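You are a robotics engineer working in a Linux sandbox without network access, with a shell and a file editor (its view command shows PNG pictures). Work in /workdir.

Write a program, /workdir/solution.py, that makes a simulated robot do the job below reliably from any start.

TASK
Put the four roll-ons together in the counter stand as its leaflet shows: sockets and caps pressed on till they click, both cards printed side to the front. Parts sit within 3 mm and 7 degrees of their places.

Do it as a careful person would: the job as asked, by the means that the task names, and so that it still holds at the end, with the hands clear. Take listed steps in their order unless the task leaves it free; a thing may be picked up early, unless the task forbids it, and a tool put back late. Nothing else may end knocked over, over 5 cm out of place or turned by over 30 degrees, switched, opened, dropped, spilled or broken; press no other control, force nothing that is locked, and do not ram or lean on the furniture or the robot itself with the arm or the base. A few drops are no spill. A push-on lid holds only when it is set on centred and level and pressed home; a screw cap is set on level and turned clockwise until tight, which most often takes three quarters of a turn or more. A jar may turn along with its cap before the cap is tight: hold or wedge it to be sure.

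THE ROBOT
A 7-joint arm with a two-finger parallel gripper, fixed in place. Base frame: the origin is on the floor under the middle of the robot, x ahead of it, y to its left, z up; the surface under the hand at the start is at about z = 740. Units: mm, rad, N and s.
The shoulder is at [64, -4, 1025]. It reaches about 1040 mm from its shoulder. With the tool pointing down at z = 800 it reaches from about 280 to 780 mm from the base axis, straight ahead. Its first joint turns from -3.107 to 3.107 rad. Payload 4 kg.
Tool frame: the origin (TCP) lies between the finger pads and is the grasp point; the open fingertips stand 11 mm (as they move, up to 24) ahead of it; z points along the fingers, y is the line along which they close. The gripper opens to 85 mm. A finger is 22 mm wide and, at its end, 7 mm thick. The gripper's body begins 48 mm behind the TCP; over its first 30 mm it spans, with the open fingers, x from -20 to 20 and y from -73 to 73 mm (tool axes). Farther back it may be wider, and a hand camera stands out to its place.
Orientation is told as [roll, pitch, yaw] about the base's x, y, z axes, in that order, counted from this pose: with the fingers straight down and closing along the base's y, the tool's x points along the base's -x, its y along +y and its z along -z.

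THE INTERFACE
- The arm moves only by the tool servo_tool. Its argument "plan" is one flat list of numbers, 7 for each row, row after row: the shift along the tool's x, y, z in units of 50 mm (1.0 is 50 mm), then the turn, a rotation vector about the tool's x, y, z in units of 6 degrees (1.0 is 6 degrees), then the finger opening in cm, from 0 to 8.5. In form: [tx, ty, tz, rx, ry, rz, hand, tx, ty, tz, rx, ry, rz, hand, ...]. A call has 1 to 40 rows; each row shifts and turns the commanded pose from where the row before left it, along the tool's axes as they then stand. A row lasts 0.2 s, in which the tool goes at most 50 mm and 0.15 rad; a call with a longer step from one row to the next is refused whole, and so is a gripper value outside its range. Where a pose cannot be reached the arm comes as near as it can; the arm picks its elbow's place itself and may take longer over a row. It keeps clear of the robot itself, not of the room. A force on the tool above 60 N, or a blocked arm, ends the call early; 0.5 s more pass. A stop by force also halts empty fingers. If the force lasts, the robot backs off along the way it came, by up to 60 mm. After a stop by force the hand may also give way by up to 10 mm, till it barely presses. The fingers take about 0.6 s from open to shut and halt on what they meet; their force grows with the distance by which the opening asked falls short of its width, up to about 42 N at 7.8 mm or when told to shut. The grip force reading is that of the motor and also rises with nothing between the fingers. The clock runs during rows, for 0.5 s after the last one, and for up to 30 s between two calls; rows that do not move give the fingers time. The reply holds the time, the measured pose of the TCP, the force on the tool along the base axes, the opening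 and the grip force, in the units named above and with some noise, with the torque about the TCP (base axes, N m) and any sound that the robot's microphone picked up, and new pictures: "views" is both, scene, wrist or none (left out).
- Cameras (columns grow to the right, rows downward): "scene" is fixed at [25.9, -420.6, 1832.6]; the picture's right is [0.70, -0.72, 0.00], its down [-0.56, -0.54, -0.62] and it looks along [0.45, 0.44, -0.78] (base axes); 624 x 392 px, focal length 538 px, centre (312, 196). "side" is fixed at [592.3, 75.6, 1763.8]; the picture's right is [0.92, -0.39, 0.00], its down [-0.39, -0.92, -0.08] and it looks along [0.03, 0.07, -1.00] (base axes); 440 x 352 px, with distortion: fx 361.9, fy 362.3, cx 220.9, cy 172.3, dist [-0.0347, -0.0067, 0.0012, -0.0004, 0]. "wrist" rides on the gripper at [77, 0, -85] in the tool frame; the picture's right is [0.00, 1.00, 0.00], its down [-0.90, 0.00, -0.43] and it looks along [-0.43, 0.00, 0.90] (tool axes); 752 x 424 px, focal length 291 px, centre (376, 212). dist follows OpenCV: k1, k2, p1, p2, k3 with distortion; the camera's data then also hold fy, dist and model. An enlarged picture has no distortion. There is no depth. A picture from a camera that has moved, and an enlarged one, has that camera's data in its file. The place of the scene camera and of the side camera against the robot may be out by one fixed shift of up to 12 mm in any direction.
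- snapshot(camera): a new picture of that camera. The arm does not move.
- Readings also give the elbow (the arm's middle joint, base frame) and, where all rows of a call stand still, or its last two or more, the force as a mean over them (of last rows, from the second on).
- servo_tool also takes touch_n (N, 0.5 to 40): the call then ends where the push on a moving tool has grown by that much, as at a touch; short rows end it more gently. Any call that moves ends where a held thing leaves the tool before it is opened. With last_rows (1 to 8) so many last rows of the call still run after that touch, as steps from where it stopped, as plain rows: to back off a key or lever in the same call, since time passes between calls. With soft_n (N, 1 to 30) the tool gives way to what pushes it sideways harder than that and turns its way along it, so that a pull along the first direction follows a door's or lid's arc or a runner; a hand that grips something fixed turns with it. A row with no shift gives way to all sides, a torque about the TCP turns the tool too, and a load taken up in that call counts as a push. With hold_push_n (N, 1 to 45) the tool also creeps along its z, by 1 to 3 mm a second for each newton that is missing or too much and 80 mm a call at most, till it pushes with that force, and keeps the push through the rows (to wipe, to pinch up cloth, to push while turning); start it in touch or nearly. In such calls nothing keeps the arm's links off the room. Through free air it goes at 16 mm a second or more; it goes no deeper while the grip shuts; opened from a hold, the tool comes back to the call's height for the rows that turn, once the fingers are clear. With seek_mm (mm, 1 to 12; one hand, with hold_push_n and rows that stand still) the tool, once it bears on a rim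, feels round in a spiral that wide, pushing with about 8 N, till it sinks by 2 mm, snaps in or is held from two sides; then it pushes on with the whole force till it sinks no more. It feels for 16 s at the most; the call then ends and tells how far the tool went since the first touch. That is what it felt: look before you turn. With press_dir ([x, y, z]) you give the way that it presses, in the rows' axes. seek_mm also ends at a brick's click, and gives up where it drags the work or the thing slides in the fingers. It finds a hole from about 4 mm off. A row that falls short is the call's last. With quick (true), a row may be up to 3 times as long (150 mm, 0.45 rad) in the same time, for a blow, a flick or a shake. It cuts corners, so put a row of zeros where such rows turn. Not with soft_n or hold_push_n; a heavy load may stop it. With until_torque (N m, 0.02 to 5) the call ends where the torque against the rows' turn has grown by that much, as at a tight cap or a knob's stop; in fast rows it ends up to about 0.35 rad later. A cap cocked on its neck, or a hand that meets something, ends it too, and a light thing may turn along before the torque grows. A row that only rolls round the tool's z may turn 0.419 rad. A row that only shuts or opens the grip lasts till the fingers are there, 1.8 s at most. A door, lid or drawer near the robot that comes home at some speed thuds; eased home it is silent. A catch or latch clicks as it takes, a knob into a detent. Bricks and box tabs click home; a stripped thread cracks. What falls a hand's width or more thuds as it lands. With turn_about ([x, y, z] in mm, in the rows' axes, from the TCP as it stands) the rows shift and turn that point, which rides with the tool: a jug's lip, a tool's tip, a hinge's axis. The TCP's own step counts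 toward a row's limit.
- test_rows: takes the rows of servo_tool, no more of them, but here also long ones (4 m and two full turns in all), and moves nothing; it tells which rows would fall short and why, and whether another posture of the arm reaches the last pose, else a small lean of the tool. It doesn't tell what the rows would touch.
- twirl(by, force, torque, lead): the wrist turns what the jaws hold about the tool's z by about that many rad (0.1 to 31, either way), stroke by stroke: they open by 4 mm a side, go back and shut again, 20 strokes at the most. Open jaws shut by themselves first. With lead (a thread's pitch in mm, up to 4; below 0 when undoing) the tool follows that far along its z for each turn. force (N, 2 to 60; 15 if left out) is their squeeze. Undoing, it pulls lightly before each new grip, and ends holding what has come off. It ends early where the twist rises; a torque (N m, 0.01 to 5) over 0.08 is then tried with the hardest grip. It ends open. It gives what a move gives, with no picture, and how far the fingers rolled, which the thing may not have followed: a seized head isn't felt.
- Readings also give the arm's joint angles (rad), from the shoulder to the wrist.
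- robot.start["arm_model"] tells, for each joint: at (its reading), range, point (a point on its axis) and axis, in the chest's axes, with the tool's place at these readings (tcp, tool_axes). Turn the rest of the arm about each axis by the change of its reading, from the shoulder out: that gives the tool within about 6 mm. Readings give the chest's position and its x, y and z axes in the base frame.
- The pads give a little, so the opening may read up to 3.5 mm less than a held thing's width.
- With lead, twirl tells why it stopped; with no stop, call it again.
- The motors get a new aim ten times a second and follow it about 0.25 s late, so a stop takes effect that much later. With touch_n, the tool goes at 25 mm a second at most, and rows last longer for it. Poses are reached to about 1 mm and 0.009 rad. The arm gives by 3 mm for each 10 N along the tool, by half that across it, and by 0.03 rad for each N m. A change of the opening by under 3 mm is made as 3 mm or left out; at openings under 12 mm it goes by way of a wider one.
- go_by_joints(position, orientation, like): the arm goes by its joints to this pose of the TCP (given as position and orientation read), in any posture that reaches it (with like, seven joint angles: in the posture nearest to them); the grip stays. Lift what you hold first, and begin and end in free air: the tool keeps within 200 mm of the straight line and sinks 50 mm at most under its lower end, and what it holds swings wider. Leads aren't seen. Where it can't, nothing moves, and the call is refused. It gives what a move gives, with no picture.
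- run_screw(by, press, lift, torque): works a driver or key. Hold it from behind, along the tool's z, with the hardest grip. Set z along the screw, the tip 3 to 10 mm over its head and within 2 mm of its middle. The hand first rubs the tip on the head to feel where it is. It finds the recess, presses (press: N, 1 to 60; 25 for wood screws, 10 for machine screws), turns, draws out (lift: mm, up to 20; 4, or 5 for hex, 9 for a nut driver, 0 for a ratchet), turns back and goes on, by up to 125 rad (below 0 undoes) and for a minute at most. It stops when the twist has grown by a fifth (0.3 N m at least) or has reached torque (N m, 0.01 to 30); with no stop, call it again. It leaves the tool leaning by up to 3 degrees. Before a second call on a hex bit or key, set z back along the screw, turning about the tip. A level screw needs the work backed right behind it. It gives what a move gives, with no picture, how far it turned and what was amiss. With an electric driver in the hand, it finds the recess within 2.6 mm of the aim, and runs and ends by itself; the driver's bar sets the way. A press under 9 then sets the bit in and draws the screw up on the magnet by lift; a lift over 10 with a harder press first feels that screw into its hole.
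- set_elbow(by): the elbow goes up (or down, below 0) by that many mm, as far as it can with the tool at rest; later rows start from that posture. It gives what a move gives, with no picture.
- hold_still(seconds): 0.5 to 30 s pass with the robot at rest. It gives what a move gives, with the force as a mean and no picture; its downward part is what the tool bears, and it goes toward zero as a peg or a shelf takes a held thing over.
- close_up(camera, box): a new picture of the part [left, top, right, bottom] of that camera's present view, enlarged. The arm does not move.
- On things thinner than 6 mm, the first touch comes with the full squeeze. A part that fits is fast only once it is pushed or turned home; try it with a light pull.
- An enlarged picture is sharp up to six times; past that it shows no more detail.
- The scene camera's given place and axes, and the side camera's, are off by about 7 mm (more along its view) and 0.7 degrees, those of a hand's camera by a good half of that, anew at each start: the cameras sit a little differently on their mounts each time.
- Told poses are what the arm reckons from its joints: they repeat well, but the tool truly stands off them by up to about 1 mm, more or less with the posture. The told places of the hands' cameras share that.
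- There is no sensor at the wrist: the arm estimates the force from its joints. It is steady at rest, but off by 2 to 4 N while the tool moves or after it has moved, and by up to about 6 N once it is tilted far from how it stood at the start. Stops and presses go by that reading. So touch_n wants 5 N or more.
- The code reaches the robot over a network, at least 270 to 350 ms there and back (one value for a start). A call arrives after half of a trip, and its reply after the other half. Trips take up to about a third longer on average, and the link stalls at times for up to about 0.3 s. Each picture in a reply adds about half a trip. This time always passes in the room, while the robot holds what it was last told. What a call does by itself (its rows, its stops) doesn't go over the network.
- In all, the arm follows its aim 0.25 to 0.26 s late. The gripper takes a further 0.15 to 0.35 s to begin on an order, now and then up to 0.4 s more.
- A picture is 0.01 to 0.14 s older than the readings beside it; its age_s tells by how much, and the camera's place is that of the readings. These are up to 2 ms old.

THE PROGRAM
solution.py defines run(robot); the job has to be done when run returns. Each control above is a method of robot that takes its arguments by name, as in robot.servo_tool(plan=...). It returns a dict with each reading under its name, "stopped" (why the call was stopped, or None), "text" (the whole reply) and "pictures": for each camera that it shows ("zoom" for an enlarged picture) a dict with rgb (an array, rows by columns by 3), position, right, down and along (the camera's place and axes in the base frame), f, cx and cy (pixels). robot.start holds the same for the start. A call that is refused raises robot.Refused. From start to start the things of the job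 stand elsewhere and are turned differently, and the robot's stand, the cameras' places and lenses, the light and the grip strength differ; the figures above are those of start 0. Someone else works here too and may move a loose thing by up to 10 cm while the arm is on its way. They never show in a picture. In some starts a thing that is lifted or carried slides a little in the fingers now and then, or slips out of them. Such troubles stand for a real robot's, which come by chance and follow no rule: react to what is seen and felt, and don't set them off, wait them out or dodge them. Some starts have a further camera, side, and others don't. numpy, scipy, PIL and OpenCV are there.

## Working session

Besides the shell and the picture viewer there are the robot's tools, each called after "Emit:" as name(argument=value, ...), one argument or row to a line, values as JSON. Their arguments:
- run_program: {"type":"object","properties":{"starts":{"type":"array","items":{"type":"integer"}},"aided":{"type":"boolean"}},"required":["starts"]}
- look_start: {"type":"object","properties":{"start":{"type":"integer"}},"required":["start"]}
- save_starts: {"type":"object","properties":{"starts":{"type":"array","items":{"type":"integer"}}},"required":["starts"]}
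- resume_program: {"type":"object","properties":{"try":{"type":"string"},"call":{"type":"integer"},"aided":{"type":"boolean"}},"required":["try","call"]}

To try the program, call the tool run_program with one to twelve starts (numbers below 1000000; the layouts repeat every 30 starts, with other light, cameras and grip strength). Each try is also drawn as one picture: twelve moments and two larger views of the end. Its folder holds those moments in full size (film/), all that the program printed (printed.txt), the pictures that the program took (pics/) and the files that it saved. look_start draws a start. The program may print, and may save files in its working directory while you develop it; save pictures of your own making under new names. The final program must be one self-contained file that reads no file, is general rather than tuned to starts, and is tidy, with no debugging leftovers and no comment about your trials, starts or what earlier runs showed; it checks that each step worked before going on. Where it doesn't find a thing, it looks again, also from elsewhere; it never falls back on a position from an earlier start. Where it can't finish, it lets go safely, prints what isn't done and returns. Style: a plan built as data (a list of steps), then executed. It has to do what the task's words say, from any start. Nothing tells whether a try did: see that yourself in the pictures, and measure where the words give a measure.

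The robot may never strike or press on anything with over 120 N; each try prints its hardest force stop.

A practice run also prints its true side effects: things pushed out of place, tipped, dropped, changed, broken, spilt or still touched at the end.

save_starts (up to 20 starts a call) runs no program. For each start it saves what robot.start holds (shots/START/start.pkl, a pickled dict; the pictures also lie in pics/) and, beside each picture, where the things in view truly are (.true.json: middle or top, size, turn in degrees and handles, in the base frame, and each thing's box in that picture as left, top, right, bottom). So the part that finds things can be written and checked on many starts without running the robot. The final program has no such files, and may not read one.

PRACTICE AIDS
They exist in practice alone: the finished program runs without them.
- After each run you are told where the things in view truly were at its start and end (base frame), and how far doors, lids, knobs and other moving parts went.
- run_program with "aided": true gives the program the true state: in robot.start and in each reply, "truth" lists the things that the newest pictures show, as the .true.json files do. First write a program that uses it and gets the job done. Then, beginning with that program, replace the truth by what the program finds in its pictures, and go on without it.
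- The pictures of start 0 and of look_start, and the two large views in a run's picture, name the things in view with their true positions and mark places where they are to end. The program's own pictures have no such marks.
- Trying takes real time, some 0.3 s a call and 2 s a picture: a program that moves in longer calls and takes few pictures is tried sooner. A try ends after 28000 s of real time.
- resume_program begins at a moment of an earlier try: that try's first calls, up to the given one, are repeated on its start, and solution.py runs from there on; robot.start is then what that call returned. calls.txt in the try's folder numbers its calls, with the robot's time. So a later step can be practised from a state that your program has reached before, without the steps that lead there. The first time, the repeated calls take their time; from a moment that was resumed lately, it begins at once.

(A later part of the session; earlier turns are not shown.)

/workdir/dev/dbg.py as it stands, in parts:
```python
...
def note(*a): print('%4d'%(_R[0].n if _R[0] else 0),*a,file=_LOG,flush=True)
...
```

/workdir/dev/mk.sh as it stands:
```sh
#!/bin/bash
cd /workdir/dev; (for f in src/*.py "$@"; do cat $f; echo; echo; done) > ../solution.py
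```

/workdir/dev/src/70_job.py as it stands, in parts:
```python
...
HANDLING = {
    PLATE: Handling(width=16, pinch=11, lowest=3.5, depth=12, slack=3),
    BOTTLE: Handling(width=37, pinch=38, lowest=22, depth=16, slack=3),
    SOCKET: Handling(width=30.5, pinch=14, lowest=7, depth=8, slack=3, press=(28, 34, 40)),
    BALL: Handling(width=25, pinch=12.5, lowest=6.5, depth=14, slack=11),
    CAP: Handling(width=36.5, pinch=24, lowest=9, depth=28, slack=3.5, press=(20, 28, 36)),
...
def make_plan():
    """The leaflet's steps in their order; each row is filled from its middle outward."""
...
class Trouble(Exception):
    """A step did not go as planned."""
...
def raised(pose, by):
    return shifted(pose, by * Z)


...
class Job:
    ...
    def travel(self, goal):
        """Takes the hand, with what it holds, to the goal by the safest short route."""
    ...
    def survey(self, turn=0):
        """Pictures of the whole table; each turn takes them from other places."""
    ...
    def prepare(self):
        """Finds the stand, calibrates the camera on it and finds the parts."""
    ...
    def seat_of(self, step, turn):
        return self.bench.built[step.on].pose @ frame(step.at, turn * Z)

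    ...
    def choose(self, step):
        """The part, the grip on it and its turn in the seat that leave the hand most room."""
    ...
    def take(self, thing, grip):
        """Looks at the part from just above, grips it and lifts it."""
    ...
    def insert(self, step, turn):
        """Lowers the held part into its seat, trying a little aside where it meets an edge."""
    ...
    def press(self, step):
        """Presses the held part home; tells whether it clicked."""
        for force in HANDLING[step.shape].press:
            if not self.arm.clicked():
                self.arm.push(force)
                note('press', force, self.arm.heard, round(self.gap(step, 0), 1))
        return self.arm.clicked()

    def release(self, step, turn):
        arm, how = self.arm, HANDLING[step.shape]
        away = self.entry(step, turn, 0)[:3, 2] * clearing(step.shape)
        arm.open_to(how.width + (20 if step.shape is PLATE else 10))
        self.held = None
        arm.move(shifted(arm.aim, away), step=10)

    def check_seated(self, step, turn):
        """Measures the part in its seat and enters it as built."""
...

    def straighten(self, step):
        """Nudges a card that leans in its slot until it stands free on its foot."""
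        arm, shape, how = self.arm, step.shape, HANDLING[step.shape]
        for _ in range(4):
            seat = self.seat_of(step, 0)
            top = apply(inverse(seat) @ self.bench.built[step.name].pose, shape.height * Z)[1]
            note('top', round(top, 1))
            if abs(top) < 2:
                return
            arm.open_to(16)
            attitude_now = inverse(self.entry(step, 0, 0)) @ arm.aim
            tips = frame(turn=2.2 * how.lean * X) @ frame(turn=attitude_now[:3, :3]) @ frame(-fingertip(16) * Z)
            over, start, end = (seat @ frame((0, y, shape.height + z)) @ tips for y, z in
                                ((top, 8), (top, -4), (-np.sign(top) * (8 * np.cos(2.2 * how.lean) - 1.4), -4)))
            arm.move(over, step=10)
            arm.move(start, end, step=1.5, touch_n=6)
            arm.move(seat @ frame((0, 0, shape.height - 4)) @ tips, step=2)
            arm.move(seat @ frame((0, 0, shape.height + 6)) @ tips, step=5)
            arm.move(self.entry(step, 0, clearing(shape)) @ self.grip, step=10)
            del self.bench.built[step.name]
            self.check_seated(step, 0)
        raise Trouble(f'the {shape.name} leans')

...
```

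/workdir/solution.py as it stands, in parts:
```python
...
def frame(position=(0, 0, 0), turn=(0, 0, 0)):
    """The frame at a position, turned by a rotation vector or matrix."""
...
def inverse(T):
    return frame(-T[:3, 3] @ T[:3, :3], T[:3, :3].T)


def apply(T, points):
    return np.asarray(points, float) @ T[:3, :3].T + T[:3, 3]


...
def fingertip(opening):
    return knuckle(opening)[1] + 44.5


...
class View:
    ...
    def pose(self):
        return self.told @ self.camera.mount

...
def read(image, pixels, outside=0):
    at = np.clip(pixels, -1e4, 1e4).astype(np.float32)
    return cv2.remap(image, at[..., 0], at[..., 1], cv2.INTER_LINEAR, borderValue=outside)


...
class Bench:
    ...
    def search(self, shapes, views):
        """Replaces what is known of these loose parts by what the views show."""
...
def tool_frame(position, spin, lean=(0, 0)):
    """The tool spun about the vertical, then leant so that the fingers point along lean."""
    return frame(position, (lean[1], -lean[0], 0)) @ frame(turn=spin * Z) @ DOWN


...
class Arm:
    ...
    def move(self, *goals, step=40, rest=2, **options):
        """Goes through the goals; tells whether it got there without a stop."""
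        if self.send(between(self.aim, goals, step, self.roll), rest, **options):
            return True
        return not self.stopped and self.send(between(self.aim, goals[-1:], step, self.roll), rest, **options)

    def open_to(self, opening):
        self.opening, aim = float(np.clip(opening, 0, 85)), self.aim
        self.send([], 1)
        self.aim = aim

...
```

```bash
cd /workdir/dev && python3 - <<'E'
s=open('src/70_job.py').read()
a=s.index('    def straighten(self, step):'); 
s=s[:a]+'''    def fence(self, step, y, z, opening):
        """The tool's pose with the fingertips on both sides of a card, y and z from its top's place."""
        lean = frame(turn=1.35 * HANDLING[step.shape].lean * X) @ frame(turn=self.grip[:3, :3])
        return self.seat_of(step, 0) @ frame((0, y, step.shape.height + z)) @ lean @ frame(-fingertip(opening) * Z)

    def stand_up(self, step):
        """Guides a card upright between loose fingers, so that it stands free in its slot."""
        arm, shape = self.arm, step.shape
        middle, top = 3.2 * HANDLING[shape].lean, -HANDLING[shape].lean
        for attempt in range(10):
            arm.open_to(6)
            self.held = None
            y = middle - np.sign(top) * (0.7, 0.7, 1.2, 0.2)[attempt % 4]
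            arm.move(self.fence(step, y, -4, 6), step=1, rest=5)
            arm.move(self.fence(step, y, 3, 6), step=1, rest=0)
            arm.move(self.fence(step, y, 20, 6), step=10, rest=4)
            self.bench.built.pop(step.name, None)
            self.check_seated(step, 0)
            top = apply(inverse(self.seat_of(step, 0)) @ self.bench.built[step.name].pose, shape.height * Z)[1]
            note('top', round(top, 1))
            if abs(top) < 2.2:
                return
            arm.open_to(16)
            arm.move(self.fence(step, top, 8, 16), self.fence(step, top, -4, 16), step=4, touch_n=6)
            arm.open_to(0)
        raise Trouble(f'the {shape.name} leans')

    def mount(self, step):
        thing, grip, turn = self.choose(step)
        self.take(thing, grip)
        self.arm.heard.clear()
        self.insert(step, turn)
        clicked = self.press(step)
        if isinstance(step.shape, Card):
            self.stand_up(step)
        else:
            self.release(step, turn)
            self.check_seated(step, turn)

    def recover(self, attempt):
        arm, bench = self.arm, self.bench
        if self.held and abs(arm.width - HANDLING[self.held.shape].width) < 2:
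            raise RuntimeError('held')
        self.held = None
        arm.move(raised(arm.aim, 100))
        arm.open_to(85)
        self.travel(tool_frame((400, self.sides[0], 1050), -np.pi, (0.44, 0)))
        views = self.survey(attempt)
        bench.search(list(HANDLING), views)
        note('found', [(t.shape.name, t.pose[:2, 3].round().tolist()) for t in bench.loose])


def run(robot):
    job = Job(robot)
    job.prepare()
    for step in make_plan():
        note('====', step.name)
        for attempt in range(2):
            try:
                job.mount(step)
                break
            except Trouble as trouble:
                note('TROUBLE', trouble)
                print(step.name, trouble)
                job.recover(attempt + 1)
        else:
            return
    job.arm.move(raised(job.arm.aim, 100))
'''
open('src/70_job.py','w').write(s)
E
./mk.sh dbg.py; python3 -c "import ast;ast.parse(open('/workdir/solution.py').read())"
```

```text
(no output)
```

Emit:
run_program(
  starts=[1,2,3,4,5,6],
)

```text
start 1: the program ran to its end; ended at 31 s after 16 calls; force stops 0; side effects: none; picture: runs/016_start1/film.png
truly, at the start (base frame, mm): wooden counter stand middle [583.0, 68.0, 756.0], turned -92.0 degrees; green well plate middle [366.0, 21.0, 748.0], turned 35.0 degrees; green header card middle [596.0, 438.0, 810.0], turned -3.0 degrees; yellow ticket middle [462.0, 444.0, 768.0], turned -3.0 degrees; brown roll-on bottle middle [710.0, 81.0, 772.0], turned -133.0 degrees; white roller ball middle [355.0, -157.0, 752.0], turned -152.0 degrees; brown roll-on bottle middle [406.0, 351.0, 772.0], turned 71.0 degrees; white roller ball middle [684.0, -18.0, 752.0], turned 97.0 degrees; brown roll-on bottle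 middle [413.0, 271.0, 772.0], turned 2.0 degrees; white roller ball middle [705.0, -232.0, 752.0], turned -123.0 degrees; brown roll-on bottle middle [498.0, 362.0, 772.0], turned 135.0 degrees; white roller ball middle [707.0, 197.0, 752.0], turned 129.0 degrees; white ball socket middle [406.0, 189.0, 750.0], turned -67.0 degrees; orange cap middle [457.0, -207.0, 760.0], turned -100.0 degrees; white ball socket middle [474.0, 205.0, 750.0], turned 86.0 degrees; orange cap middle [565.0, -218.0, 760.0], turned -67.0 degrees
truly, at the end (base frame, mm): wooden counter stand middle [583.0, 68.0, 756.0], turned -92.0 degrees; green well plate middle [366.0, 21.0, 748.0], turned 35.0 degrees; green header card middle [596.0, 438.0, 810.0], turned -3.0 degrees; yellow ticket middle [462.0, 444.0, 768.0], turned -3.0 degrees; brown roll-on bottle middle [710.0, 81.0, 772.0], turned -133.0 degrees; white roller ball middle [355.0, -157.0, 752.0], turned -152.0 degrees; brown roll-on bottle middle [406.0, 351.0, 772.0], turned 71.0 degrees; white roller ball middle [684.0, -18.0, 752.0], turned 97.0 degrees; brown roll-on bottle middle [413.0, 271.0, 772.0], turned 2.0 degrees; white roller ball middle [705.0, -232.0, 752.0], turned -123.0 degrees; brown roll-on bottle middle [498.0, 362.0, 772.0], turned 135.0 degrees; white roller ball middle [707.0, 197.0, 752.0], turned 129.0 degrees; white ball socket middle [406.0, 189.0, 750.0], turned -67.0 degrees; orange cap middle [457.0, -207.0, 760.0], turned -100.0 degrees; white ball socket middle [474.0, 205.0, 750.0], turned 86.0 degrees; orange cap middle [565.0, -218.0, 760.0], turned -67.0 degrees
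EXC Trouble('no stand in sight')

start 2: the program ran to its end; ended at 682 s after 365 calls; force stops 0; side effects: roll header is still touched; picture: runs/016_start2/film.png
truly, at the start (base frame, mm): wooden counter stand middle [610.0, 39.0, 756.0], turned -88.0 degrees; green well plate middle [374.0, -32.0, 748.0], turned -8.0 degrees; green header card middle [604.0, 379.0, 810.0], turned -1.0 degrees; yellow ticket middle [470.0, 379.0, 768.0], turned -1.0 degrees; brown roll-on bottle middle [529.0, 280.0, 772.0], turned 163.0 degrees; white roller ball middle [434.0, -272.0, 752.0], turned -19.0 degrees; brown roll-on bottle middle [441.0, 90.0, 772.0], turned 139.0 degrees; white roller ball middle [484.0, -115.0, 752.0], turned 169.0 degrees; brown roll-on bottle middle [719.0, 123.0, 772.0], turned -96.0 degrees; white roller ball middle [712.0, -13.0, 752.0], turned -136.0 degrees; brown roll-on bottle middle [786.0, 269.0, 772.0], turned -117.0 degrees; white roller ball middle [796.0, -288.0, 752.0], turned -164.0 degrees; white ball socket middle [507.0, 220.0, 750.0], turned -97.0 degrees; orange cap middle [494.0, -250.0, 760.0], turned -99.0 degrees; white ball socket middle [590.0, 233.0, 750.0], turned -95.0 degrees; orange cap middle [571.0, -292.0, 760.0], turned -77.0 degrees
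truly, at the end (base frame, mm): wooden counter stand middle [610.0, 39.0, 756.0], turned -88.0 degrees; green well plate middle [611.0, 39.0, 764.0], turned -88.0 degrees; green header card middle [654.0, 43.0, 840.0], turned 92.0 degrees; yellow ticket middle [470.0, 379.0, 768.0], turned -1.0 degrees; brown roll-on bottle middle [614.0, -42.0, 788.0], turned 165.0 degrees; white roller ball middle [613.0, 13.0, 831.0], turned -17.0 degrees; brown roll-on bottle middle [612.0, 13.0, 788.0], turned 141.0 degrees; white roller ball middle [610.0, 67.0, 831.0], turned 157.0 degrees; brown roll-on bottle middle [611.0, 67.0, 788.0], turned -108.0 degrees; white roller ball middle [608.0, 121.0, 831.0], turned -135.0 degrees; brown roll-on bottle middle [608.0, 121.0, 788.0], turned -160.0 degrees; white roller ball middle [614.0, -42.0, 831.0], turned 155.0 degrees; white ball socket middle [611.0, 67.0, 822.0], turned -94.0 degrees; orange cap middle [612.0, 13.0, 828.0], turned -97.0 degrees; white ball socket middle [612.0, 13.0, 822.0], turned -93.0 degrees; orange cap middle [608.0, 121.0, 828.0], turned -75.0 degrees
header card the header card does not go in
EXC RuntimeError('held')

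start 3: the program ran to its end; ended at 309 s after 146 calls; force stops 0; side effects: pressed on wallx+ with the arm or base; picture: runs/016_start3/film.png
truly, at the start (base frame, mm): wooden counter stand middle [602.0, -13.0, 756.0], turned -93.0 degrees; green well plate middle [370.0, -50.0, 748.0], turned -31.0 degrees; green header card middle [653.0, 301.0, 810.0], turned 1.0 degrees; yellow ticket middle [519.0, 296.0, 768.0], turned 1.0 degrees; brown roll-on bottle middle [407.0, 144.0, 772.0], turned -98.0 degrees; white roller ball middle [487.0, -395.0, 752.0], turned -164.0 degrees; brown roll-on bottle middle [715.0, -52.0, 772.0], turned -28.0 degrees; white roller ball middle [421.0, -335.0, 752.0], turned -88.0 degrees; brown roll-on bottle middle [708.0, 223.0, 772.0], turned 15.0 degrees; white roller ball middle [757.0, -338.0, 752.0], turned 120.0 degrees; brown roll-on bottle middle [702.0, 83.0, 772.0], turned -164.0 degrees; white roller ball middle [367.0, -203.0, 752.0], turned 115.0 degrees; white ball socket middle [575.0, 233.0, 750.0], turned -55.0 degrees; orange cap middle [477.0, -278.0, 760.0], turned -77.0 degrees; white ball socket middle [448.0, 84.0, 750.0], turned 4.0 degrees; orange cap middle [549.0, -309.0, 760.0], turned -102.0 degrees
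truly, at the end (base frame, mm): wooden counter stand middle [602.0, -13.0, 756.0], turned -93.0 degrees; green well plate middle [603.0, -13.0, 764.0], turned -92.0 degrees; green header card middle [653.0, 301.0, 810.0], turned 1.0 degrees; yellow ticket middle [519.0, 296.0, 768.0], turned 1.0 degrees; brown roll-on bottle middle [519.0, 61.0, 764.0], turned -100.0 degrees; white roller ball middle [487.0, -395.0, 752.0], turned -164.0 degrees; brown roll-on bottle middle [599.0, -94.0, 788.0], turned -1.0 degrees; white roller ball middle [421.0, -335.0, 752.0], turned -88.0 degrees; brown roll-on bottle middle [602.0, -40.0, 788.0], turned 88.0 degrees; white roller ball middle [757.0, -338.0, 752.0], turned 120.0 degrees; brown roll-on bottle middle [604.0, 15.0, 788.0], turned 163.0 degrees; white roller ball middle [367.0, -203.0, 752.0], turned 115.0 degrees; white ball socket middle [575.0, 233.0, 750.0], turned -55.0 degrees; orange cap middle [477.0, -278.0, 760.0], turned -77.0 degrees; white ball socket middle [434.0, 75.0, 750.0], turned 65.0 degrees; orange cap middle [549.0, -309.0, 760.0], turned -102.0 degrees
bottle 2 the hand did not get where it was sent (stopped in row 7: the held thing left the tool; the commanded pose is now the measured one)
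bottle 4 no bottle within reach
bottle 4 no bottle within reach

start 4: the program ran to its end; ended at 32 s after 16 calls; force stops 0; side effects: none; picture: runs/016_start4/film.png
truly, at the start (base frame, mm): wooden counter stand middle [615.0, 70.0, 756.0], turned -90.0 degrees; green well plate middle [377.0, 129.0, 748.0], turned 166.0 degrees; green header card middle [738.0, 454.0, 810.0], turned -1.0 degrees; yellow ticket middle [604.0, 454.0, 768.0], turned -1.0 degrees; brown roll-on bottle middle [716.0, 191.0, 772.0], turned -85.0 degrees; white roller ball middle [498.0, -23.0, 752.0], turned 107.0 degrees; brown roll-on bottle middle [413.0, 361.0, 772.0], turned 42.0 degrees; white roller ball middle [730.0, -103.0, 759.0], turned -58.0 degrees; brown roll-on bottle middle [722.0, -20.0, 772.0], turned -76.0 degrees; white roller ball middle [469.0, -322.0, 752.0], turned -80.0 degrees; brown roll-on bottle middle [502.0, 340.0, 772.0], turned 8.0 degrees; white roller ball middle [424.0, 29.0, 752.0], turned -107.0 degrees; white ball socket middle [566.0, 318.0, 750.0], turned -117.0 degrees; orange cap middle [421.0, -140.0, 760.0], turned -17.0 degrees; white ball socket middle [500.0, 285.0, 750.0], turned -74.0 degrees; orange cap middle [509.0, -179.0, 760.0], turned -100.0 degrees
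truly, at the end (base frame, mm): wooden counter stand middle [615.0, 70.0, 756.0], turned -90.0 degrees; green well plate middle [377.0, 129.0, 748.0], turned 166.0 degrees; green header card middle [738.0, 454.0, 810.0], turned -1.0 degrees; yellow ticket middle [604.0, 454.0, 768.0], turned -1.0 degrees; brown roll-on bottle middle [716.0, 191.0, 772.0], turned -85.0 degrees; white roller ball middle [498.0, -23.0, 752.0], turned 107.0 degrees; brown roll-on bottle middle [413.0, 361.0, 772.0], turned 42.0 degrees; white roller ball middle [730.0, -103.0, 759.0], turned -58.0 degrees; brown roll-on bottle middle [722.0, -20.0, 772.0], turned -76.0 degrees; white roller ball middle [469.0, -322.0, 752.0], turned -80.0 degrees; brown roll-on bottle middle [502.0, 340.0, 772.0], turned 8.0 degrees; white roller ball middle [424.0, 29.0, 752.0], turned -107.0 degrees; white ball socket middle [566.0, 318.0, 750.0], turned -117.0 degrees; orange cap middle [421.0, -140.0, 760.0], turned -17.0 degrees; white ball socket middle [500.0, 285.0, 750.0], turned -74.0 degrees; orange cap middle [509.0, -179.0, 760.0], turned -100.0 degrees
EXC Trouble('no stand in sight')

start 5: the program ran to its end; ended at 480 s after 239 calls; force stops 0; side effects: none; picture: runs/016_start5/film.png
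truly, at the start (base frame, mm): wooden counter stand middle [615.0, -30.0, 756.0], turned -90.0 degrees; green well plate middle [367.0, 8.0, 748.0], turned 58.0 degrees; green header card middle [694.0, 273.0, 810.0], turned -10.0 degrees; yellow ticket middle [562.0, 294.0, 768.0], turned -10.0 degrees; brown roll-on bottle middle [454.0, 268.0, 772.0], turned -5.0 degrees; white roller ball middle [719.0, -178.0, 752.0], turned -121.0 degrees; brown roll-on bottle middle [499.0, 11.0, 772.0], turned -156.0 degrees; white roller ball middle [705.0, -131.0, 752.0], turned -62.0 degrees; brown roll-on bottle middle [730.0, 106.0, 772.0], turned -108.0 degrees; white roller ball middle [710.0, -313.0, 752.0], turned 83.0 degrees; brown roll-on bottle middle [734.0, -73.0, 772.0], turned 168.0 degrees; white roller ball middle [521.0, -151.0, 752.0], turned -51.0 degrees; white ball socket middle [518.0, 110.0, 750.0], turned -109.0 degrees; orange cap middle [476.0, -295.0, 760.0], turned -107.0 degrees; white ball socket middle [514.0, 171.0, 750.0], turned -92.0 degrees; orange cap middle [547.0, -315.0, 760.0], turned -93.0 degrees
truly, at the end (base frame, mm): wooden counter stand middle [615.0, -30.0, 756.0], turned -90.0 degrees; green well plate middle [616.0, -29.0, 764.0], turned 90.0 degrees; green header card middle [694.0, 273.0, 810.0], turned -10.0 degrees; yellow ticket middle [562.0, 294.0, 768.0], turned -10.0 degrees; brown roll-on bottle middle [616.0, -2.0, 788.0], turned -20.0 degrees; white roller ball middle [719.0, -178.0, 752.0], turned -121.0 degrees; brown roll-on bottle middle [615.0, -56.0, 788.0], turned -155.0 degrees; white roller ball middle [705.0, -131.0, 752.0], turned -62.0 degrees; brown roll-on bottle middle [615.0, 53.0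, 788.0], turned -63.0 degrees; white roller ball middle [710.0, -313.0, 752.0], turned 83.0 degrees; brown roll-on bottle middle [616.0, -110.0, 788.0], turned -147.0 degrees; white roller ball middle [615.0, -56.0, 831.0], turned -53.0 degrees; white ball socket middle [615.0, 53.0, 822.0], turned -110.0 degrees; orange cap middle [476.0, -295.0, 760.0], turned -107.0 degrees; white ball socket middle [615.0, -56.0, 822.0], turned -92.0 degrees; orange cap middle [547.0, -315.0, 760.0], turned -93.0 degrees
bottle 2 the bottle is not where it was
socket 4 no socket within reach
ball 3 the hand did not get where it was sent (None)
EXC Trouble('the hand did not get where it was sent (None)')

start 6: the program ran to its end; ended at 499 s after 261 calls; force stops 0; side effects: none; picture: runs/016_start6/film.png
truly, at the start (base frame, mm): wooden counter stand middle [654.0, 170.0, 756.0], turned -80.0 degrees; green well plate middle [512.0, 203.0, 748.0], turned -88.0 degrees; green header card middle [654.0, 549.0, 810.0], turned -2.0 degrees; yellow ticket middle [520.0, 552.0, 768.0], turned -2.0 degrees; brown roll-on bottle middle [407.0, 369.0, 772.0], turned -153.0 degrees; white roller ball middle [392.0, -45.0, 752.0], turned 161.0 degrees; brown roll-on bottle middle [552.0, 434.0, 772.0], turned 162.0 degrees; white roller ball middle [724.0, -83.0, 752.0], turned 61.0 degrees; brown roll-on bottle middle [417.0, 296.0, 772.0], turned 54.0 degrees; white roller ball middle [401.0, 30.0, 752.0], turned -35.0 degrees; brown roll-on bottle middle [652.0, 466.0, 772.0], turned -180.0 degrees; white roller ball middle [357.0, -97.0, 752.0], turned -49.0 degrees; white ball socket middle [478.0, 378.0, 750.0], turned -102.0 degrees; orange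 cap middle [502.0, -83.0, 760.0], turned -106.0 degrees; white ball socket middle [576.0, 367.0, 750.0], turned -102.0 degrees; orange cap middle [585.0, -113.0, 760.0], turned -73.0 degrees
truly, at the end (base frame, mm): wooden counter stand middle [654.0, 170.0, 756.0], turned -80.0 degrees; green well plate middle [655.0, 169.0, 764.0], turned -80.0 degrees; green header card middle [654.0, 549.0, 810.0], turned -2.0 degrees; yellow ticket middle [520.0, 552.0, 768.0], turned -2.0 degrees; brown roll-on bottle middle [650.0, 197.0, 788.0], turned -159.0 degrees; white roller ball middle [650.0, 197.0, 832.0], turned 157.0 degrees; brown roll-on bottle middle [660.0, 142.0, 788.0], turned 157.0 degrees; white roller ball middle [724.0, -83.0, 752.0], turned 61.0 degrees; brown roll-on bottle middle [669.0, 90.0, 788.0], turned 60.0 degrees; white roller ball middle [660.0, 143.0, 831.0], turned -40.0 degrees; brown roll-on bottle middle [641.0, 249.0, 788.0], turned 175.0 degrees; white roller ball middle [357.0, -97.0, 752.0], turned -49.0 degrees; white ball socket middle [660.0, 142.0, 822.0], turned -106.0 degrees; orange cap middle [502.0, -83.0, 760.0], turned -106.0 degrees; white ball socket middle [651.0, 197.0, 823.0], turned -101.0 degrees; orange cap middle [585.0, -113.0, 760.0], turned -73.0 degrees
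bottle 1 the bottle is not where it was
socket 1 the hand did not get where it was sent (stopped in row 6: the held thing left the tool; the commanded pose is now the measured one)
ball 3 the ball is not in its seat
EXC Trouble('the hand did not get where it was sent (None)')
```

```bash
cd /workdir; for s in 3 5 6; do echo "#### $s"; grep -n -B6 -A5 "TROUBLE\|!!" runs/016_start$s/notes.txt | cut -c1-330 ; tail -1 runs/016_start$s/notes.txt; done
```

```text
#### 3
1:   9    !! 22.9 [402.2, 214.7, 1054.6] 85.1 {'the forearm leant on something, up to 87 N': '', 'hardest press of base, trunk or arm so far': '87 N', 'stops so far': 1, 'stopped': 'stopped in row 10: the arm was blocked (forearm on something outside); the commanded pose is now the measured one'}
2:  11    !! 25.0 [418.0, 217.1, 1055.0] 85.1 {'the forearm leant on something, up to 40 N': '', 'hardest press of base, trunk or arm so far': '87 N', 'stops so far': 2, 'stopped': 'stopped in row 3: the arm was blocked; the commanded pose is now the measured one'}
3:  13    !! 28.9 [660.2, -37.0, 1050.1] 85.1 {'the forearm leant on something, up to 15 N': '', 'hardest press of base, trunk or arm so far': '87 N', 'stops so far': 2}
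4:  15    !! 32.4 [660.9, -299.5, 1051.3] 85.1 {'hardest press of base, trunk or arm so far': '87 N', 'stops so far': 2}
5-  16 travel 0.0 5 [602.7 -13.5 900. ] [-90.   0.  -0.]
6:  17    !! 39.5 [602.6, -13.2, 899.3] 85.1 {'hardest press of base, trunk or arm so far': '87 N', 'stops so far': 2}
7-  19 travel 152.8 3 [552.7 -13.5 870. ] [-180.    40.1   -0. ]
8:  20    !! 45.4 [553.0, -13.8, 869.8] 85.1 {'hardest press of base, trunk or arm so far': '87 N', 'stops so far': 2}
9-  22 travel 51.4 3 [602.7 -13.5 900. ] [-270.   -0.    0.]
10:  23    !! 51.6 [603.3, -13.8, 900.2] 85.1 {'hardest press of base, trunk or arm so far': '87 N', 'stops so far': 2}
11-  25 found [('ball', [367.0, -202.0]), ('ball', [757.0, -338.0]), ('ball', [422.0, -335.0]), ('ball', [488.0, -395.0]), ('cap', [477.0, -277.0]), ('cap', [701.0, -278.0]), ('cap', [644.0, -326.0]), ('ticket', [519.0, 296.0]), ('cap', [549.0, -309.0]), ('socket', [447.0, 84.0]), ('plate', [370.0, -50.0]), ('socket', [668.0, 16
12-  25 ==== plate
13-  25 choose 6.7 [369.9 -50.2 740. ] [-121.   -0.   -0.]
14:  26    !! 64.1 [603.3, -13.9, 900.3] 44.6 {'hardest press of base, trunk or arm so far': '87 N', 'stops so far': 2}
15-  26 travel 0.0 5 [369.9 -50.2 799.9] [-121.   -0.   -0.]
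16:  27    !! 70.8 [369.9, -50.7, 799.6] 44.6 {'hardest press of base, trunk or arm so far': '87 N', 'stops so far': 2}
17-  29 found 0.88 782 [ 0.1 -0.2  0. ]
18:  30    !! 74.7 [370.0, -49.8, 767.8] 44.6 {'hardest press of base, trunk or arm so far': '87 N', 'stops so far': 2}
19:  31    !! 76.7 [370.1, -49.8, 767.9] 15.2 {'hardest press of base, trunk or arm so far': '87 N', 'stops so far': 2}
20:  32    !! 78.7 [369.9, -50.1, 799.7] 15.2 {'hardest press of base, trunk or arm so far': '87 N', 'stops so far': 2}
21-  33 grip 0.79 336 [0.1 0.1 0.1] [ 0.  -0.5  0.1]
22-  33 travel 0.0 5 [602.  -12.2 816. ] [-182.3    0.    -0. ]
23:  34    !! 83.3 [602.2, -12.6, 815.8] 15.2 {'hardest press of base, trunk or arm so far': '87 N', 'stops so far': 2}
24-  35 stand 0.88 228 [0.2 0. ]
25-  36 grip 0.81 334 [-0.2  0.   0. ] [-0.1  0.8 -0.1]
26:  37    !! 86.1 [602.1, -13.1, 800.3] 15.2 {'hardest press of base, trunk or arm so far': '87 N', 'stops so far': 2}
27:  38    !! 88.7 [602.8, -12.8, 783.9] 15.2 {'hardest press of base, trunk or arm so far': '87 N', 'stops so far': 2}
28-  38 gap -0.1 [-0.5 -0.6]
29:  39    !! 90.1 [602.9, -12.8, 783.9] 35.6 {'hardest press of base, trunk or arm so far': '87 N', 'stops so far': 2}
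30:  40    !! 92.2 [603.0, -13.3, 815.3] 35.6 {'hardest press of base, trunk or arm so far': '87 N', 'stops so far': 2}
31-  41 seated 0.82 384 [-0.1 -0.4 -0. ] [0.  0.  0.1]
32-  41 ==== bottle 2
33-  41 choose 2.8 [406.8 144.4 740. ] [-195.   -0.    0.]
34:  42    !! 95.4 [602.9, -13.2, 815.2] 52.8 {'hardest press of base, trunk or arm so far': '87 N', 'stops so far': 2}
35-  42 travel 0.0 5 [406.8 144.4 839. ] [-195.   -0.    0.]
36:  43    !! 98.8 [407.0, 144.6, 838.9] 52.8 {'hardest press of base, trunk or arm so far': '87 N', 'stops so far': 2}
37-  45 found 0.85 364 [ 0.2 -0.6  0. ]
38:  46    !! 103.7 [407.3, 143.7, 785.0] 52.8 {'hardest press of base, trunk or arm so far': '87 N', 'stops so far': 2}
39:  47    !! 105.7 [407.4, 143.9, 785.1] 37.0 {'hardest press of base, trunk or arm so far': '87 N', 'stops so far': 2}
40:  48    !! 108.2 [407.0, 144.2, 839.1] 37.0 {'hardest press of base, trunk or arm so far': '87 N', 'stops so far': 2}
41-  49 grip 0.89 196 [ 0.1 -0.2 -0.1] [0.1 0.1 0. ]
42-  49 travel 0.0 5 [601.4 -39.6 837.1] [-197.2   -0.     0. ]
43:  50    !! 111.0 [509.2, 47.4, 839.3] 12.5 {'hardest press of base, trunk or arm so far': '87 N', 'stops so far': 2, 'stopped': 'stopped in row 7: the held thing left the tool; the commanded pose is now the measured one'}
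44:  50 TROUBLE the hand did not get where it was sent (stopped in row 7: the held thing left the tool; the commanded pose is now the measured one)
45:  51    !! 112.9 [509.4, 47.3, 938.7] 0.0 {'hardest press of base, trunk or arm so far': '87 N', 'stops so far': 2}
46:  52    !! 114.9 [509.4, 47.3, 938.4] 85.1 {'hardest press of base, trunk or arm so far': '87 N', 'stops so far': 2}
47-  52 travel 0.0 5 [ 400. -300. 1050.] [-180.    25.2   -0. ]
48:  53    !! 119.2 [399.1, -299.6, 1049.7] 85.1 {'hardest press of base, trunk or arm so far': '87 N', 'stops so far': 2}
49:  54    !! 121.1 [362.9, -265.5, 1020.0] 85.1 {'hardest press of base, trunk or arm so far': '87 N', 'stops so far': 2}
50:  56    !! 124.9 [362.4, -21.4, 1019.6] 85.1 {'hardest press of base, trunk or arm so far': '87 N', 'stops so far': 2}
51:  58    !! 128.4 [363.0, 224.0, 1020.3] 85.1 {'hardest press of base, trunk or arm so far': '87 N', 'stops so far': 2}
52:  60    !! 131.8 [586.0, 223.4, 1019.1] 85.1 {'hardest press of base, trunk or arm so far': '87 N', 'stops so far': 2}
53:  62    !! 135.3 [586.7, -21.3, 1020.1] 85.1 {'hardest press of base, trunk or arm so far': '87 N', 'stops so far': 2}
54:  64    !! 138.9 [586.7, -266.2, 1020.4] 85.1 {'hardest press of base, trunk or arm so far': '87 N', 'stops so far': 2}
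55-  65 found [('ball', [757.0, -338.0]), ('ball', [422.0, -335.0]), ('cap', [701.0, -278.0]), ('ball', [367.0, -203.0]), ('ball', [488.0, -395.0]), ('cap', [477.0, -277.0]), ('cap', [644.0, -326.0]), ('cap', [549.0, -309.0]), ('ticket', [519.0, 294.0]), ('socket', [574.0, 233.0]), ('socket', [434.0, 75.0]), ('socket', [668.0, 1
56-  65 choose 3.2 [707.5 224.6 740. ] [-270.    0.    0.]
57:  66    !! 146.5 [586.7, -265.9, 1020.4] 53.1 {'hardest press of base, trunk or arm so far': '87 N', 'stops so far': 2}
58-  66 travel 0.2 3 [707.5 224.6 839. ] [-270.    0.    0.]
59:  67    !! 150.9 [705.7, 225.6, 837.7] 53.1 {'hardest press of base, trunk or arm so far': '87 N', 'stops so far': 2}
60:  68    !! 152.3 [708.1, 224.0, 839.8] 53.1 {'hardest press of base, trunk or arm so far': '87 N', 'stops so far': 2}
61-  70 found 0.8 362 [-0.1 -1.   0. ]
62:  71    !! 157.2 [707.7, 223.0, 785.0] 53.1 {'hardest press of base, trunk or arm so far': '87 N', 'stops so far': 2}
63:  72    !! 159.3 [707.8, 223.0, 785.5] 37.0 {'hardest press of base, trunk or arm so far': '87 N', 'stops so far': 2}
64:  73    !! 161.8 [707.8, 223.4, 839.3] 37.0 {'hardest press of base, trunk or arm so far': '87 N', 'stops so far': 2}
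65-  74 grip 0.82 197 [ 0.6 -0.4 -0.2] [-0.   0.1  0. ]
66-  74 travel 0.6 5 [601.2 -39.5 837.3] [-197.3   -0.    -0. ]
67:  75    !! 166.4 [602.3, -40.1, 837.9] 37.0 {'hardest press of base, trunk or arm so far': '87 N', 'stops so far': 2}
68-  76 stand 0.96 241 [ 0.2 -0. ]
69-  77 grip 0.91 197 [-0.   0.  -0.1] [-0.1 -0.1  0. ]
70:  78    !! 169.2 [602.1, -39.8, 822.7] 37.0 {'hardest press of base, trunk or arm so far': '87 N', 'stops so far': 2}
71:  79    !! 172.2 [602.0, -39.7, 802.0] 37.0 {'hardest press of base, trunk or arm so far': '87 N', 'stops so far': 2}
72-  79 gap 0.7 [ 0.2 -0.9]
73:  80    !! 173.6 [602.0, -39.7, 801.9] 46.9 {'hardest press of base, trunk or arm so far': '87 N', 'stops so far': 2}
74:  81    !! 176.1 [601.9, -39.2, 855.8] 46.9 {'hardest press of base, trunk or arm so far': '87 N', 'stops so far': 2}
75-  82 seated 0.89 181 [ 0.6 -0.9  0.4] [0. 0. 0.]
76-  82 ==== bottle 3
77-  82 choose 4.7 [702.3  83.7 740. ] [-30.   13.   -7.5]
78:  83    !! 179.1 [601.8, -39.3, 855.6] 52.8 {'hardest press of base, trunk or arm so far': '87 N', 'stops so far': 2}
79-  83 travel 0.2 5 [701.8  84.  841.1] [-30.   13.   -7.5]
80:  84    !! 185.8 [702.1, 84.3, 840.8] 52.8 {'hardest press of base, trunk or arm so far': '87 N', 'stops so far': 2}
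81-  86 found 0.86 404 [-0.1 -1.   0. ]
82:  87    !! 190.8 [701.8, 82.6, 787.1] 52.8 {'hardest press of base, trunk or arm so far': '87 N', 'stops so far': 2}
83:  88    !! 192.7 [701.8, 82.6, 787.2] 36.3 {'hardest press of base, trunk or arm so far': '87 N', 'stops so far': 2}
84:  89    !! 195.2 [701.7, 83.0, 841.2] 36.3 {'hardest press of base, trunk or arm so far': '87 N', 'stops so far': 2}
85-  90 grip 0.88 194 [ 0.3 -0.2 -0.7] [-0.1 -0.   0. ]
86-  90 travel 0.1 5 [603.4  14.2 838.6] [-62.3   7.  -13.2]
87:  91    !! 198.9 [603.3, 14.2, 839.4] 36.3 {'hardest press of base, trunk or arm so far': '87 N', 'stops so far': 2}
88-  92 stand 0.87 171 [-0.6  0.2]
89-  93 grip 0.9 189 [-0.1 -0.   0.2] [-0.   0.2  0. ]
90:  94    !! 201.7 [603.9, 15.7, 823.7] 36.3 {'hardest press of base, trunk or arm so far': '87 N', 'stops so far': 2}
91:  95    !! 204.6 [603.9, 14.6, 803.2] 36.3 {'hardest press of base, trunk or arm so far': '87 N', 'stops so far': 2}
92-  95 gap 0.4 [ 0.1 -0. ]
93:  96    !! 206.1 [604.0, 14.6, 803.2] 46.9 {'hardest press of base, trunk or arm so far': '87 N', 'stops so far': 2}
94:  97    !! 208.5 [604.3, 14.2, 857.3] 46.9 {'hardest press of base, trunk or arm so far': '87 N', 'stops so far': 2}
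95-  98 seated 0.9 201 [-0.1  0.1  0.7] [0. 0. 0.]
96-  98 ==== bottle 1
97-  98 choose 6.3 [716.2 -51.8 740. ] [-330.    13.     7.5]
98:  99    !! 211.1 [604.2, 14.2, 857.1] 53.5 {'hardest press of base, trunk or arm so far': '87 N', 'stops so far': 2}
99-  99 travel 4.8 5 [715.7 -52.1 841.1] [-330.    13.     7.5]
100: 100    !! 220.7 [583.7, -45.3, 857.0] 53.5 {'hardest press of base, trunk or arm so far': '87 N', 'stops so far': 2}
101: 101    !! 223.0 [715.9, -52.1, 840.1] 53.5 {'hardest press of base, trunk or arm so far': '87 N', 'stops so far': 2}
102- 103 found 0.9 400 [-1.   0.2  0. ]
103: 104    !! 227.9 [715.2, -52.0, 787.1] 53.5 {'hardest press of base, trunk or arm so far': '87 N', 'stops so far': 2}
104: 105    !! 229.3 [715.0, -52.5, 787.2] 37.0 {'hardest press of base, trunk or arm so far': '87 N', 'stops so far': 2}
105: 106    !! 231.8 [714.8, -52.4, 840.8] 37.0 {'hardest press of base, trunk or arm so far': '87 N', 'stops so far': 2}
106- 107 grip 0.91 208 [ 0.1 -0.7 -0.4] [ 0.1 -0.  -0. ]
107- 107 travel 2.5 5 [598.8 -93.4 838.8] [-302.6    7.9   12.6]
108: 108    !! 235.7 [598.4, -94.0, 839.3] 37.0 {'hardest press of base, trunk or arm so far': '87 N', 'stops so far': 2}
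109- 109 stand 0.82 186 [ 0.3 -0.4]
110- 110 grip 0.94 209 [-0.   0.   0.1] [-0.   0.1  0. ]
111: 111    !! 238.4 [598.4, -94.3, 824.2] 37.0 {'hardest press of base, trunk or arm so far': '87 N', 'stops so far': 2}
112: 112    !! 241.3 [598.5, -94.2, 803.4] 37.0 {'hardest press of base, trunk or arm so far': '87 N', 'stops so far': 2}
113- 112 gap 0.4 [-0.1 -0.2]
114: 113    !! 242.7 [598.6, -94.2, 803.4] 46.9 {'hardest press of base, trunk or arm so far': '87 N', 'stops so far': 2}
115: 114    !! 245.2 [598.3, -94.9, 857.6] 46.9 {'hardest press of base, trunk or arm so far': '87 N', 'stops so far': 2}
116- 115 seated 0.92 201 [-0.4  0.1  0.5] [ 0.  0. -0.]
117- 115 ==== bottle 4
118: 115 TROUBLE no bottle within reach
119: 116    !! 247.7 [598.9, -94.8, 957.8] 46.9 {'hardest press of base, trunk or arm so far': '87 N', 'stops so far': 2}
120: 117    !! 249.2 [598.8, -94.8, 957.5] 84.8 {'hardest press of base, trunk or arm so far': '87 N', 'stops so far': 2}
121- 117 travel 0.0 5 [ 400. -300. 1050.] [-180.    25.2   -0. ]
122: 118    !! 255.1 [400.4, -300.2, 1049.7] 84.8 {'hardest press of base, trunk or arm so far': '87 N', 'stops so far': 2}
123: 119    !! 256.9 [363.0, -266.7, 1020.1] 84.8 {'hardest press of base, trunk or arm so far': '87 N', 'stops so far': 2}
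124: 121    !! 261.6 [362.6, -21.4, 1020.5] 84.8 {'hardest press of base, trunk or arm so far': '87 N', 'stops so far': 2}
125: 123    !! 265.5 [362.7, 223.7, 1021.0] 84.8 {'hardest press of base, trunk or arm so far': '87 N', 'stops so far': 2}
126: 125    !! 268.8 [586.4, 223.9, 1021.1] 84.8 {'hardest press of base, trunk or arm so far': '87 N', 'stops so far': 2}
127: 127    !! 272.3 [586.1, -21.2, 1020.6] 84.8 {'hardest press of base, trunk or arm so far': '87 N', 'stops so far': 2}
128: 129    !! 275.9 [586.6, -266.4, 1019.2] 84.8 {'hardest press of base, trunk or arm so far': '87 N', 'stops so far': 2}
129- 130 found [('ball', [757.0, -338.0]), ('ball', [368.0, -203.0]), ('ball', [488.0, -395.0]), ('cap', [701.0, -278.0]), ('ball', [422.0, -335.0]), ('cap', [477.0, -277.0]), ('cap', [644.0, -326.0]), ('cap', [549.0, -309.0]), ('ticket', [519.0, 294.0]), ('socket', [575.0, 234.0]), ('socket', [434.0, 75.0]), ('socket', [668.0, 
130: 130 TROUBLE no bottle within reach
131: 131    !! 283.9 [586.8, -266.3, 1119.5] 84.8 {'hardest press of base, trunk or arm so far': '87 N', 'stops so far': 2}
132: 132    !! 285.0 [586.7, -266.3, 1119.4] 84.8 {'hardest press of base, trunk or arm so far': '87 N', 'stops so far': 2}
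133- 132 travel 0.0 5 [ 400. -300. 1050.] [-180.    25.2   -0. ]
134: 133    !! 288.3 [400.6, -299.4, 1049.8] 84.8 {'hardest press of base, trunk or arm so far': '87 N', 'stops so far': 2}
135: 134    !! 290.1 [404.8, -350.0, 989.3] 84.8 {'hardest press of base, trunk or arm so far': '87 N', 'stops so far': 2}
136: 136    !! 293.4 [404.8, -113.0, 990.1] 84.8 {'hardest press of base, trunk or arm so far': '87 N', 'stops so far': 2}
137: 138    !! 296.8 [405.0, 124.4, 990.6] 84.8 {'hardest press of base, trunk or arm so far': '87 N', 'stops so far': 2}
138: 140    !! 300.4 [660.4, 123.8, 990.3] 84.8 {'hardest press of base, trunk or arm so far': '87 N', 'stops so far': 2}
139: 142    !! 303.9 [659.8, -113.0, 990.6] 84.8 {'hardest press of base, trunk or arm so far': '87 N', 'stops so far': 2}
140: 144    !! 306.9 [660.1, -252.9, 989.6] 84.8 {'out of reach, approached as far as the arm can': 'row 5 (row 5: joint 1 at its end (1 is at the shoulder); short by 18.0 mm and 0.0 rad)', 'hardest press of base, trunk or arm so far': '87 N', 'stops so far': 2}
141: 145    !! 308.0 [660.9, -253.2, 990.9] 84.8 {'out of reach, approached as far as the arm can': 'row 1 (row 1: joint 1 at its end (1 is at the shoulder); short by 32.0 mm and 0.0 rad)', 'hardest press of base, trunk or arm so far': '87 N', 'stops so far': 2}
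142- 146 found [('ball', [757.0, -338.0]), ('ball', [368.0, -203.0]), ('ticket', [519.0, 294.0]), ('ball', [488.0, -395.0]), ('cap', [549.0, -309.0]), ('cap', [701.0, -278.0]), ('ball', [421.0, -335.0]), ('cap', [643.0, -326.0]), ('cap', [477.0, -277.0]), ('socket', [667.0, 166.0]), ('socket', [574.0, 234.0]), ('socket', [574.0,
143- 146 end, real 249 cpu 36
 146 end, real 249 cpu 36
#### 5
13-  38 gap 0.2 [-0.  -0.8]
14-  41 seated 0.81 384 [ 0.4 -0.   0.1] [ 0.   0.  -0.1]
15-  41 ==== bottle 2
16-  41 choose 2.7 [498.7  11.9 740.1] [-180.   -0.    0.]
17-  42 travel 0.0 5 [498.7  11.9 839.1] [-180.   -0.    0.]
18-  45 found 0.01 354 [2.6 6.1 0. ]
19:  45 TROUBLE the bottle is not where it was
20-  47 travel 0.0 5 [ 400. -300. 1050.] [-180.    25.2   -0. ]
21-  60 found [('ball', [705.0, -131.0]), ('ball', [521.0, -151.0]), ('cap', [475.0, -295.0]), ('cap', [762.0, -284.0]), ('ball', [719.0, -178.0]), ('ball', [710.0, -312.0]), ('ticket', [561.0, 295.0]), ('cap', [662.0, -303.0]), ('cap', [546.0, -315.0]), ('socket', [667.0, 169.0]), ('bottle', [730.0, 107.0]), ('socket', [514.0, 
22-  60 choose 2.7 [503.1  71.2 740.1] [-195.   -0.    0.]
23-  61 travel 0.0 5 [503.1  71.2 839.1] [-195.   -0.    0.]
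24-  64 found 0.78 352 [-0.2 -0.6  0. ]
--
91- 173 stand 0.98 115 [-0.5  0.2]
92- 174 grip 0.67 147 [-1.2 -0.  -0.2] [ 0.9 -0.1 -0.2]
93- 176 gap 1.5 [1.  0.6]
94- 177 press 28 ['snap'] -3.1
95- 181 seated 0.92 171 [1.1 1.3 0.4] [0. 0. 0.]
96- 181 ==== socket 4
97: 181 TROUBLE no socket within reach
98- 183 travel 0.0 5 [ 400. -300. 1050.] [-180.    25.2   -0. ]
99- 197 found [('ball', [704.0, -131.0]), ('ball', [521.0, -151.0]), ('ball', [718.0, -177.0]), ('ticket', [561.0, 294.0]), ('ball', [709.0, -312.0]), ('cap', [761.0, -284.0]), ('cap', [661.0, -303.0]), ('cap', [546.0, -315.0]), ('cap', [475.0, -295.0]), ('socket', [517.0, 111.0]), ('header card', [693.0, 272.0])]
100- 197 choose 0.0 [517.4 110.9 740.1] [-255.   -0.    0.]
101- 198 travel 0.0 5 [517.4 110.9 802.8] [-255.   -0.    0.]
102- 201 found 0.73 358 [-0.3 -0.5  0. ]
--
117- 226 grip 0.72 67 [ 0.  -0.  -0.1] [0. 0. 0.]
118- 228 gap 6.3 [-0.1  0.3]
119- 231 seated 0.54 78 [ 1.4  1.8 -0.6] [0. 0. 0.]
120- 231 ==== ball 3
121- 231 choose 1.7 [ 709.1 -312.1  739.9] [-195.    14.5   -3.9]
122- 232 travel 1.5 5 [ 705.7 -311.2  804.5] [-195.    14.5   -3.9]
123: 233    !! 471.1 [679.2, -235.3, 887.3] 41.3 {'out of reach, approached as far as the arm can': 'row 15 (row 15: joint 1 at its end (1 is at the shoulder); short by 17.0 mm and 0.122 rad)'}
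124: 234    !! 472.2 [680.1, -235.5, 885.4] 41.3 {'out of reach, approached as far as the arm can': 'row 1 (row 1: joint 1 at its end (1 is at the shoulder); short by 21.0 mm and 0.105 rad)'}
125: 234 TROUBLE the hand did not get where it was sent (None)
126: 235    !! 473.2 [680.6, -233.4, 896.8] 41.3 {'out of reach, approached as far as the arm can': 'row 1 (row 1: joint 1 at its end (1 is at the shoulder); short by 22.0 mm and 0.0 rad)'}
127: 236    !! 474.3 [681.2, -232.6, 907.1] 41.3 {'out of reach, approached as far as the arm can': 'row 1 (row 1: joint 1 at its end (1 is at the shoulder); short by 20.0 mm and 0.0 rad)'}
128- 237 travel 0.0 5 [ 400. -300. 1050.] [-180.    25.2   -0. ]
129: 238    !! 477.2 [682.2, -230.5, 919.5] 84.7 {'out of reach, approached as far as the arm can': 'row 1 (row 1: joint 1 at its end (1 is at the shoulder); short by 24.0 mm and 0.017 rad)'}
130: 239    !! 479.6 [469.0, -283.4, 1019.4] 84.7 {'out of reach, approached as far as the arm can': 'row 7 (row 7: joint 1 at its end (1 is at the shoulder); short by 38.0 mm and 0.105 rad)'}
131- 239 Traceback (most recent call last):
132-  File "solution.py", line 1183, in run
133-    job.mount(step)
134-    ~~~~~~~~~^^^^^^
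135-  File "solution.py", line 1153, in mount
 239 end, real 404 cpu 42
#### 6
33-  70 gap 0.1 [-1.   0.4]
34-  73 seated 0.8 126 [-0.9  0.5 -0.2] [0. 0. 0.]
35-  73 ==== bottle 1
36-  73 choose 4.5 [417.1 295.9 740.3] [-285.     3.9   14.5]
37-  74 travel 0.0 5 [416.9 295.3 841.4] [-285.     3.9   14.5]
38-  77 found 0.01 404 [-0.4  0.6  0. ]
39:  77 TROUBLE the bottle is not where it was
40-  79 travel 216.5 5 [ 400. -300. 1050.] [-180.    25.2   -0. ]
41-  93 found [('ball', [402.0, 30.0]), ('cap', [662.0, -86.0]), ('cap', [585.0, -114.0]), ('cap', [503.0, -84.0]), ('ball', [393.0, -46.0]), ('ball', [724.0, -84.0]), ('ball', [358.0, -97.0]), ('cap', [825.0, -93.0]), ('ticket', [520.0, 551.0]), ('socket', [644.0, 363.0]), ('socket', [715.0, 368.0]), ('socket', [577.0, 366.0]),
42-  93 choose 4.5 [463.8 270.4 740.3] [-285.     3.9   14.5]
43-  94 travel 0.0 5 [463.6 269.8 841.4] [-285.     3.9   14.5]
44-  97 found 0.88 404 [-0.6  0.3  0. ]
--
85- 164 ==== socket 1
86- 164 choose 0.0 [644.1 363.5 740.3] [-45.   0.  -0.]
87- 165 travel 0.0 5 [644.1 363.5 803. ] [-45.   0.  -0.]
88- 168 found 0.85 354 [-0.2  0.1  0. ]
89- 172 grip 0.6 161 [ 1.2 -0.1  0.5] [-0.  -3.7 -0. ]
90- 172 travel 0.5 5 [670.7  87.6 872.1] [-50.   -2.6   2.8]
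91: 173    !! 332.5 [645.3, 350.0, 897.6] 0.0 {'heard': 'thud', 'stopped': 'stopped in row 6: the held thing left the tool; the commanded pose is now the measured one'}
92: 173 TROUBLE the hand did not get where it was sent (stopped in row 6: the held thing left the tool; the commanded pose is now the measured one)
93- 175 travel 0.0 3 [ 400. -300. 1050.] [-180.    25.2   -0. ]
94- 188 found [('ball', [402.0, 29.0]), ('cap', [503.0, -84.0]), ('ball', [393.0, -46.0]), ('cap', [662.0, -86.0]), ('cap', [585.0, -114.0]), ('ball', [724.0, -84.0]), ('ball', [358.0, -98.0]), ('ticket', [520.0, 551.0]), ('cap', [825.0, -93.0]), ('socket', [715.0, 368.0]), ('socket', [648.0, 364.0]), ('header card', [654.0, 546
95- 188 choose 0.0 [648.2 363.9 740.3] [-45.   0.  -0.]
96- 189 travel 0.6 4 [648.2 363.9 803. ] [-45.   0.  -0.]
97- 192 found 0.85 354 [-0.2  0.2  0. ]
--
130- 249 grip 0.52 67 [0.3 0.7 0.4] [-0.  0. -0.]
131- 249 travel 0.0 5 [650.8 196.4 885. ] [-50.   -0.3  -0.3]
132- 251 stand 0.98 204 [-0.4  0.2]
133- 252 grip 0.64 67 [-0.  0. -0.] [-0. -0.  0.]
134- 254 gap 6.0 [0.4 0.3]
135- 257 seated 0.36 78 [ 1.4 -1.6 -0.7] [ 0.  0. -0.]
136: 257 TROUBLE the ball is not in its seat
137- 259 travel 0.0 5 [ 400. -300. 1050.] [-180.    25.2   -0. ]
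138: 260    !! 498.2 [411.4, -282.1, 1050.4] 85.3 {'out of reach, approached as far as the arm can': 'row 21 (row 21: joint 1 at its end (1 is at the shoulder); short by 22.0 mm and 0.087 rad)'}
139: 261    !! 499.2 [411.2, -282.7, 1051.0] 85.3 {'out of reach, approached as far as the arm can': 'row 1 (row 1: joint 1 at its end (1 is at the shoulder); short by 21.0 mm and 0.087 rad)'}
140- 261 Traceback (most recent call last):
141-  File "solution.py", line 1183, in run
142-    job.mount(step)
143-    ~~~~~~~~~^^^^^^
144-  File "solution.py", line 1161, in mount
 261 end, real 415 cpu 37
```

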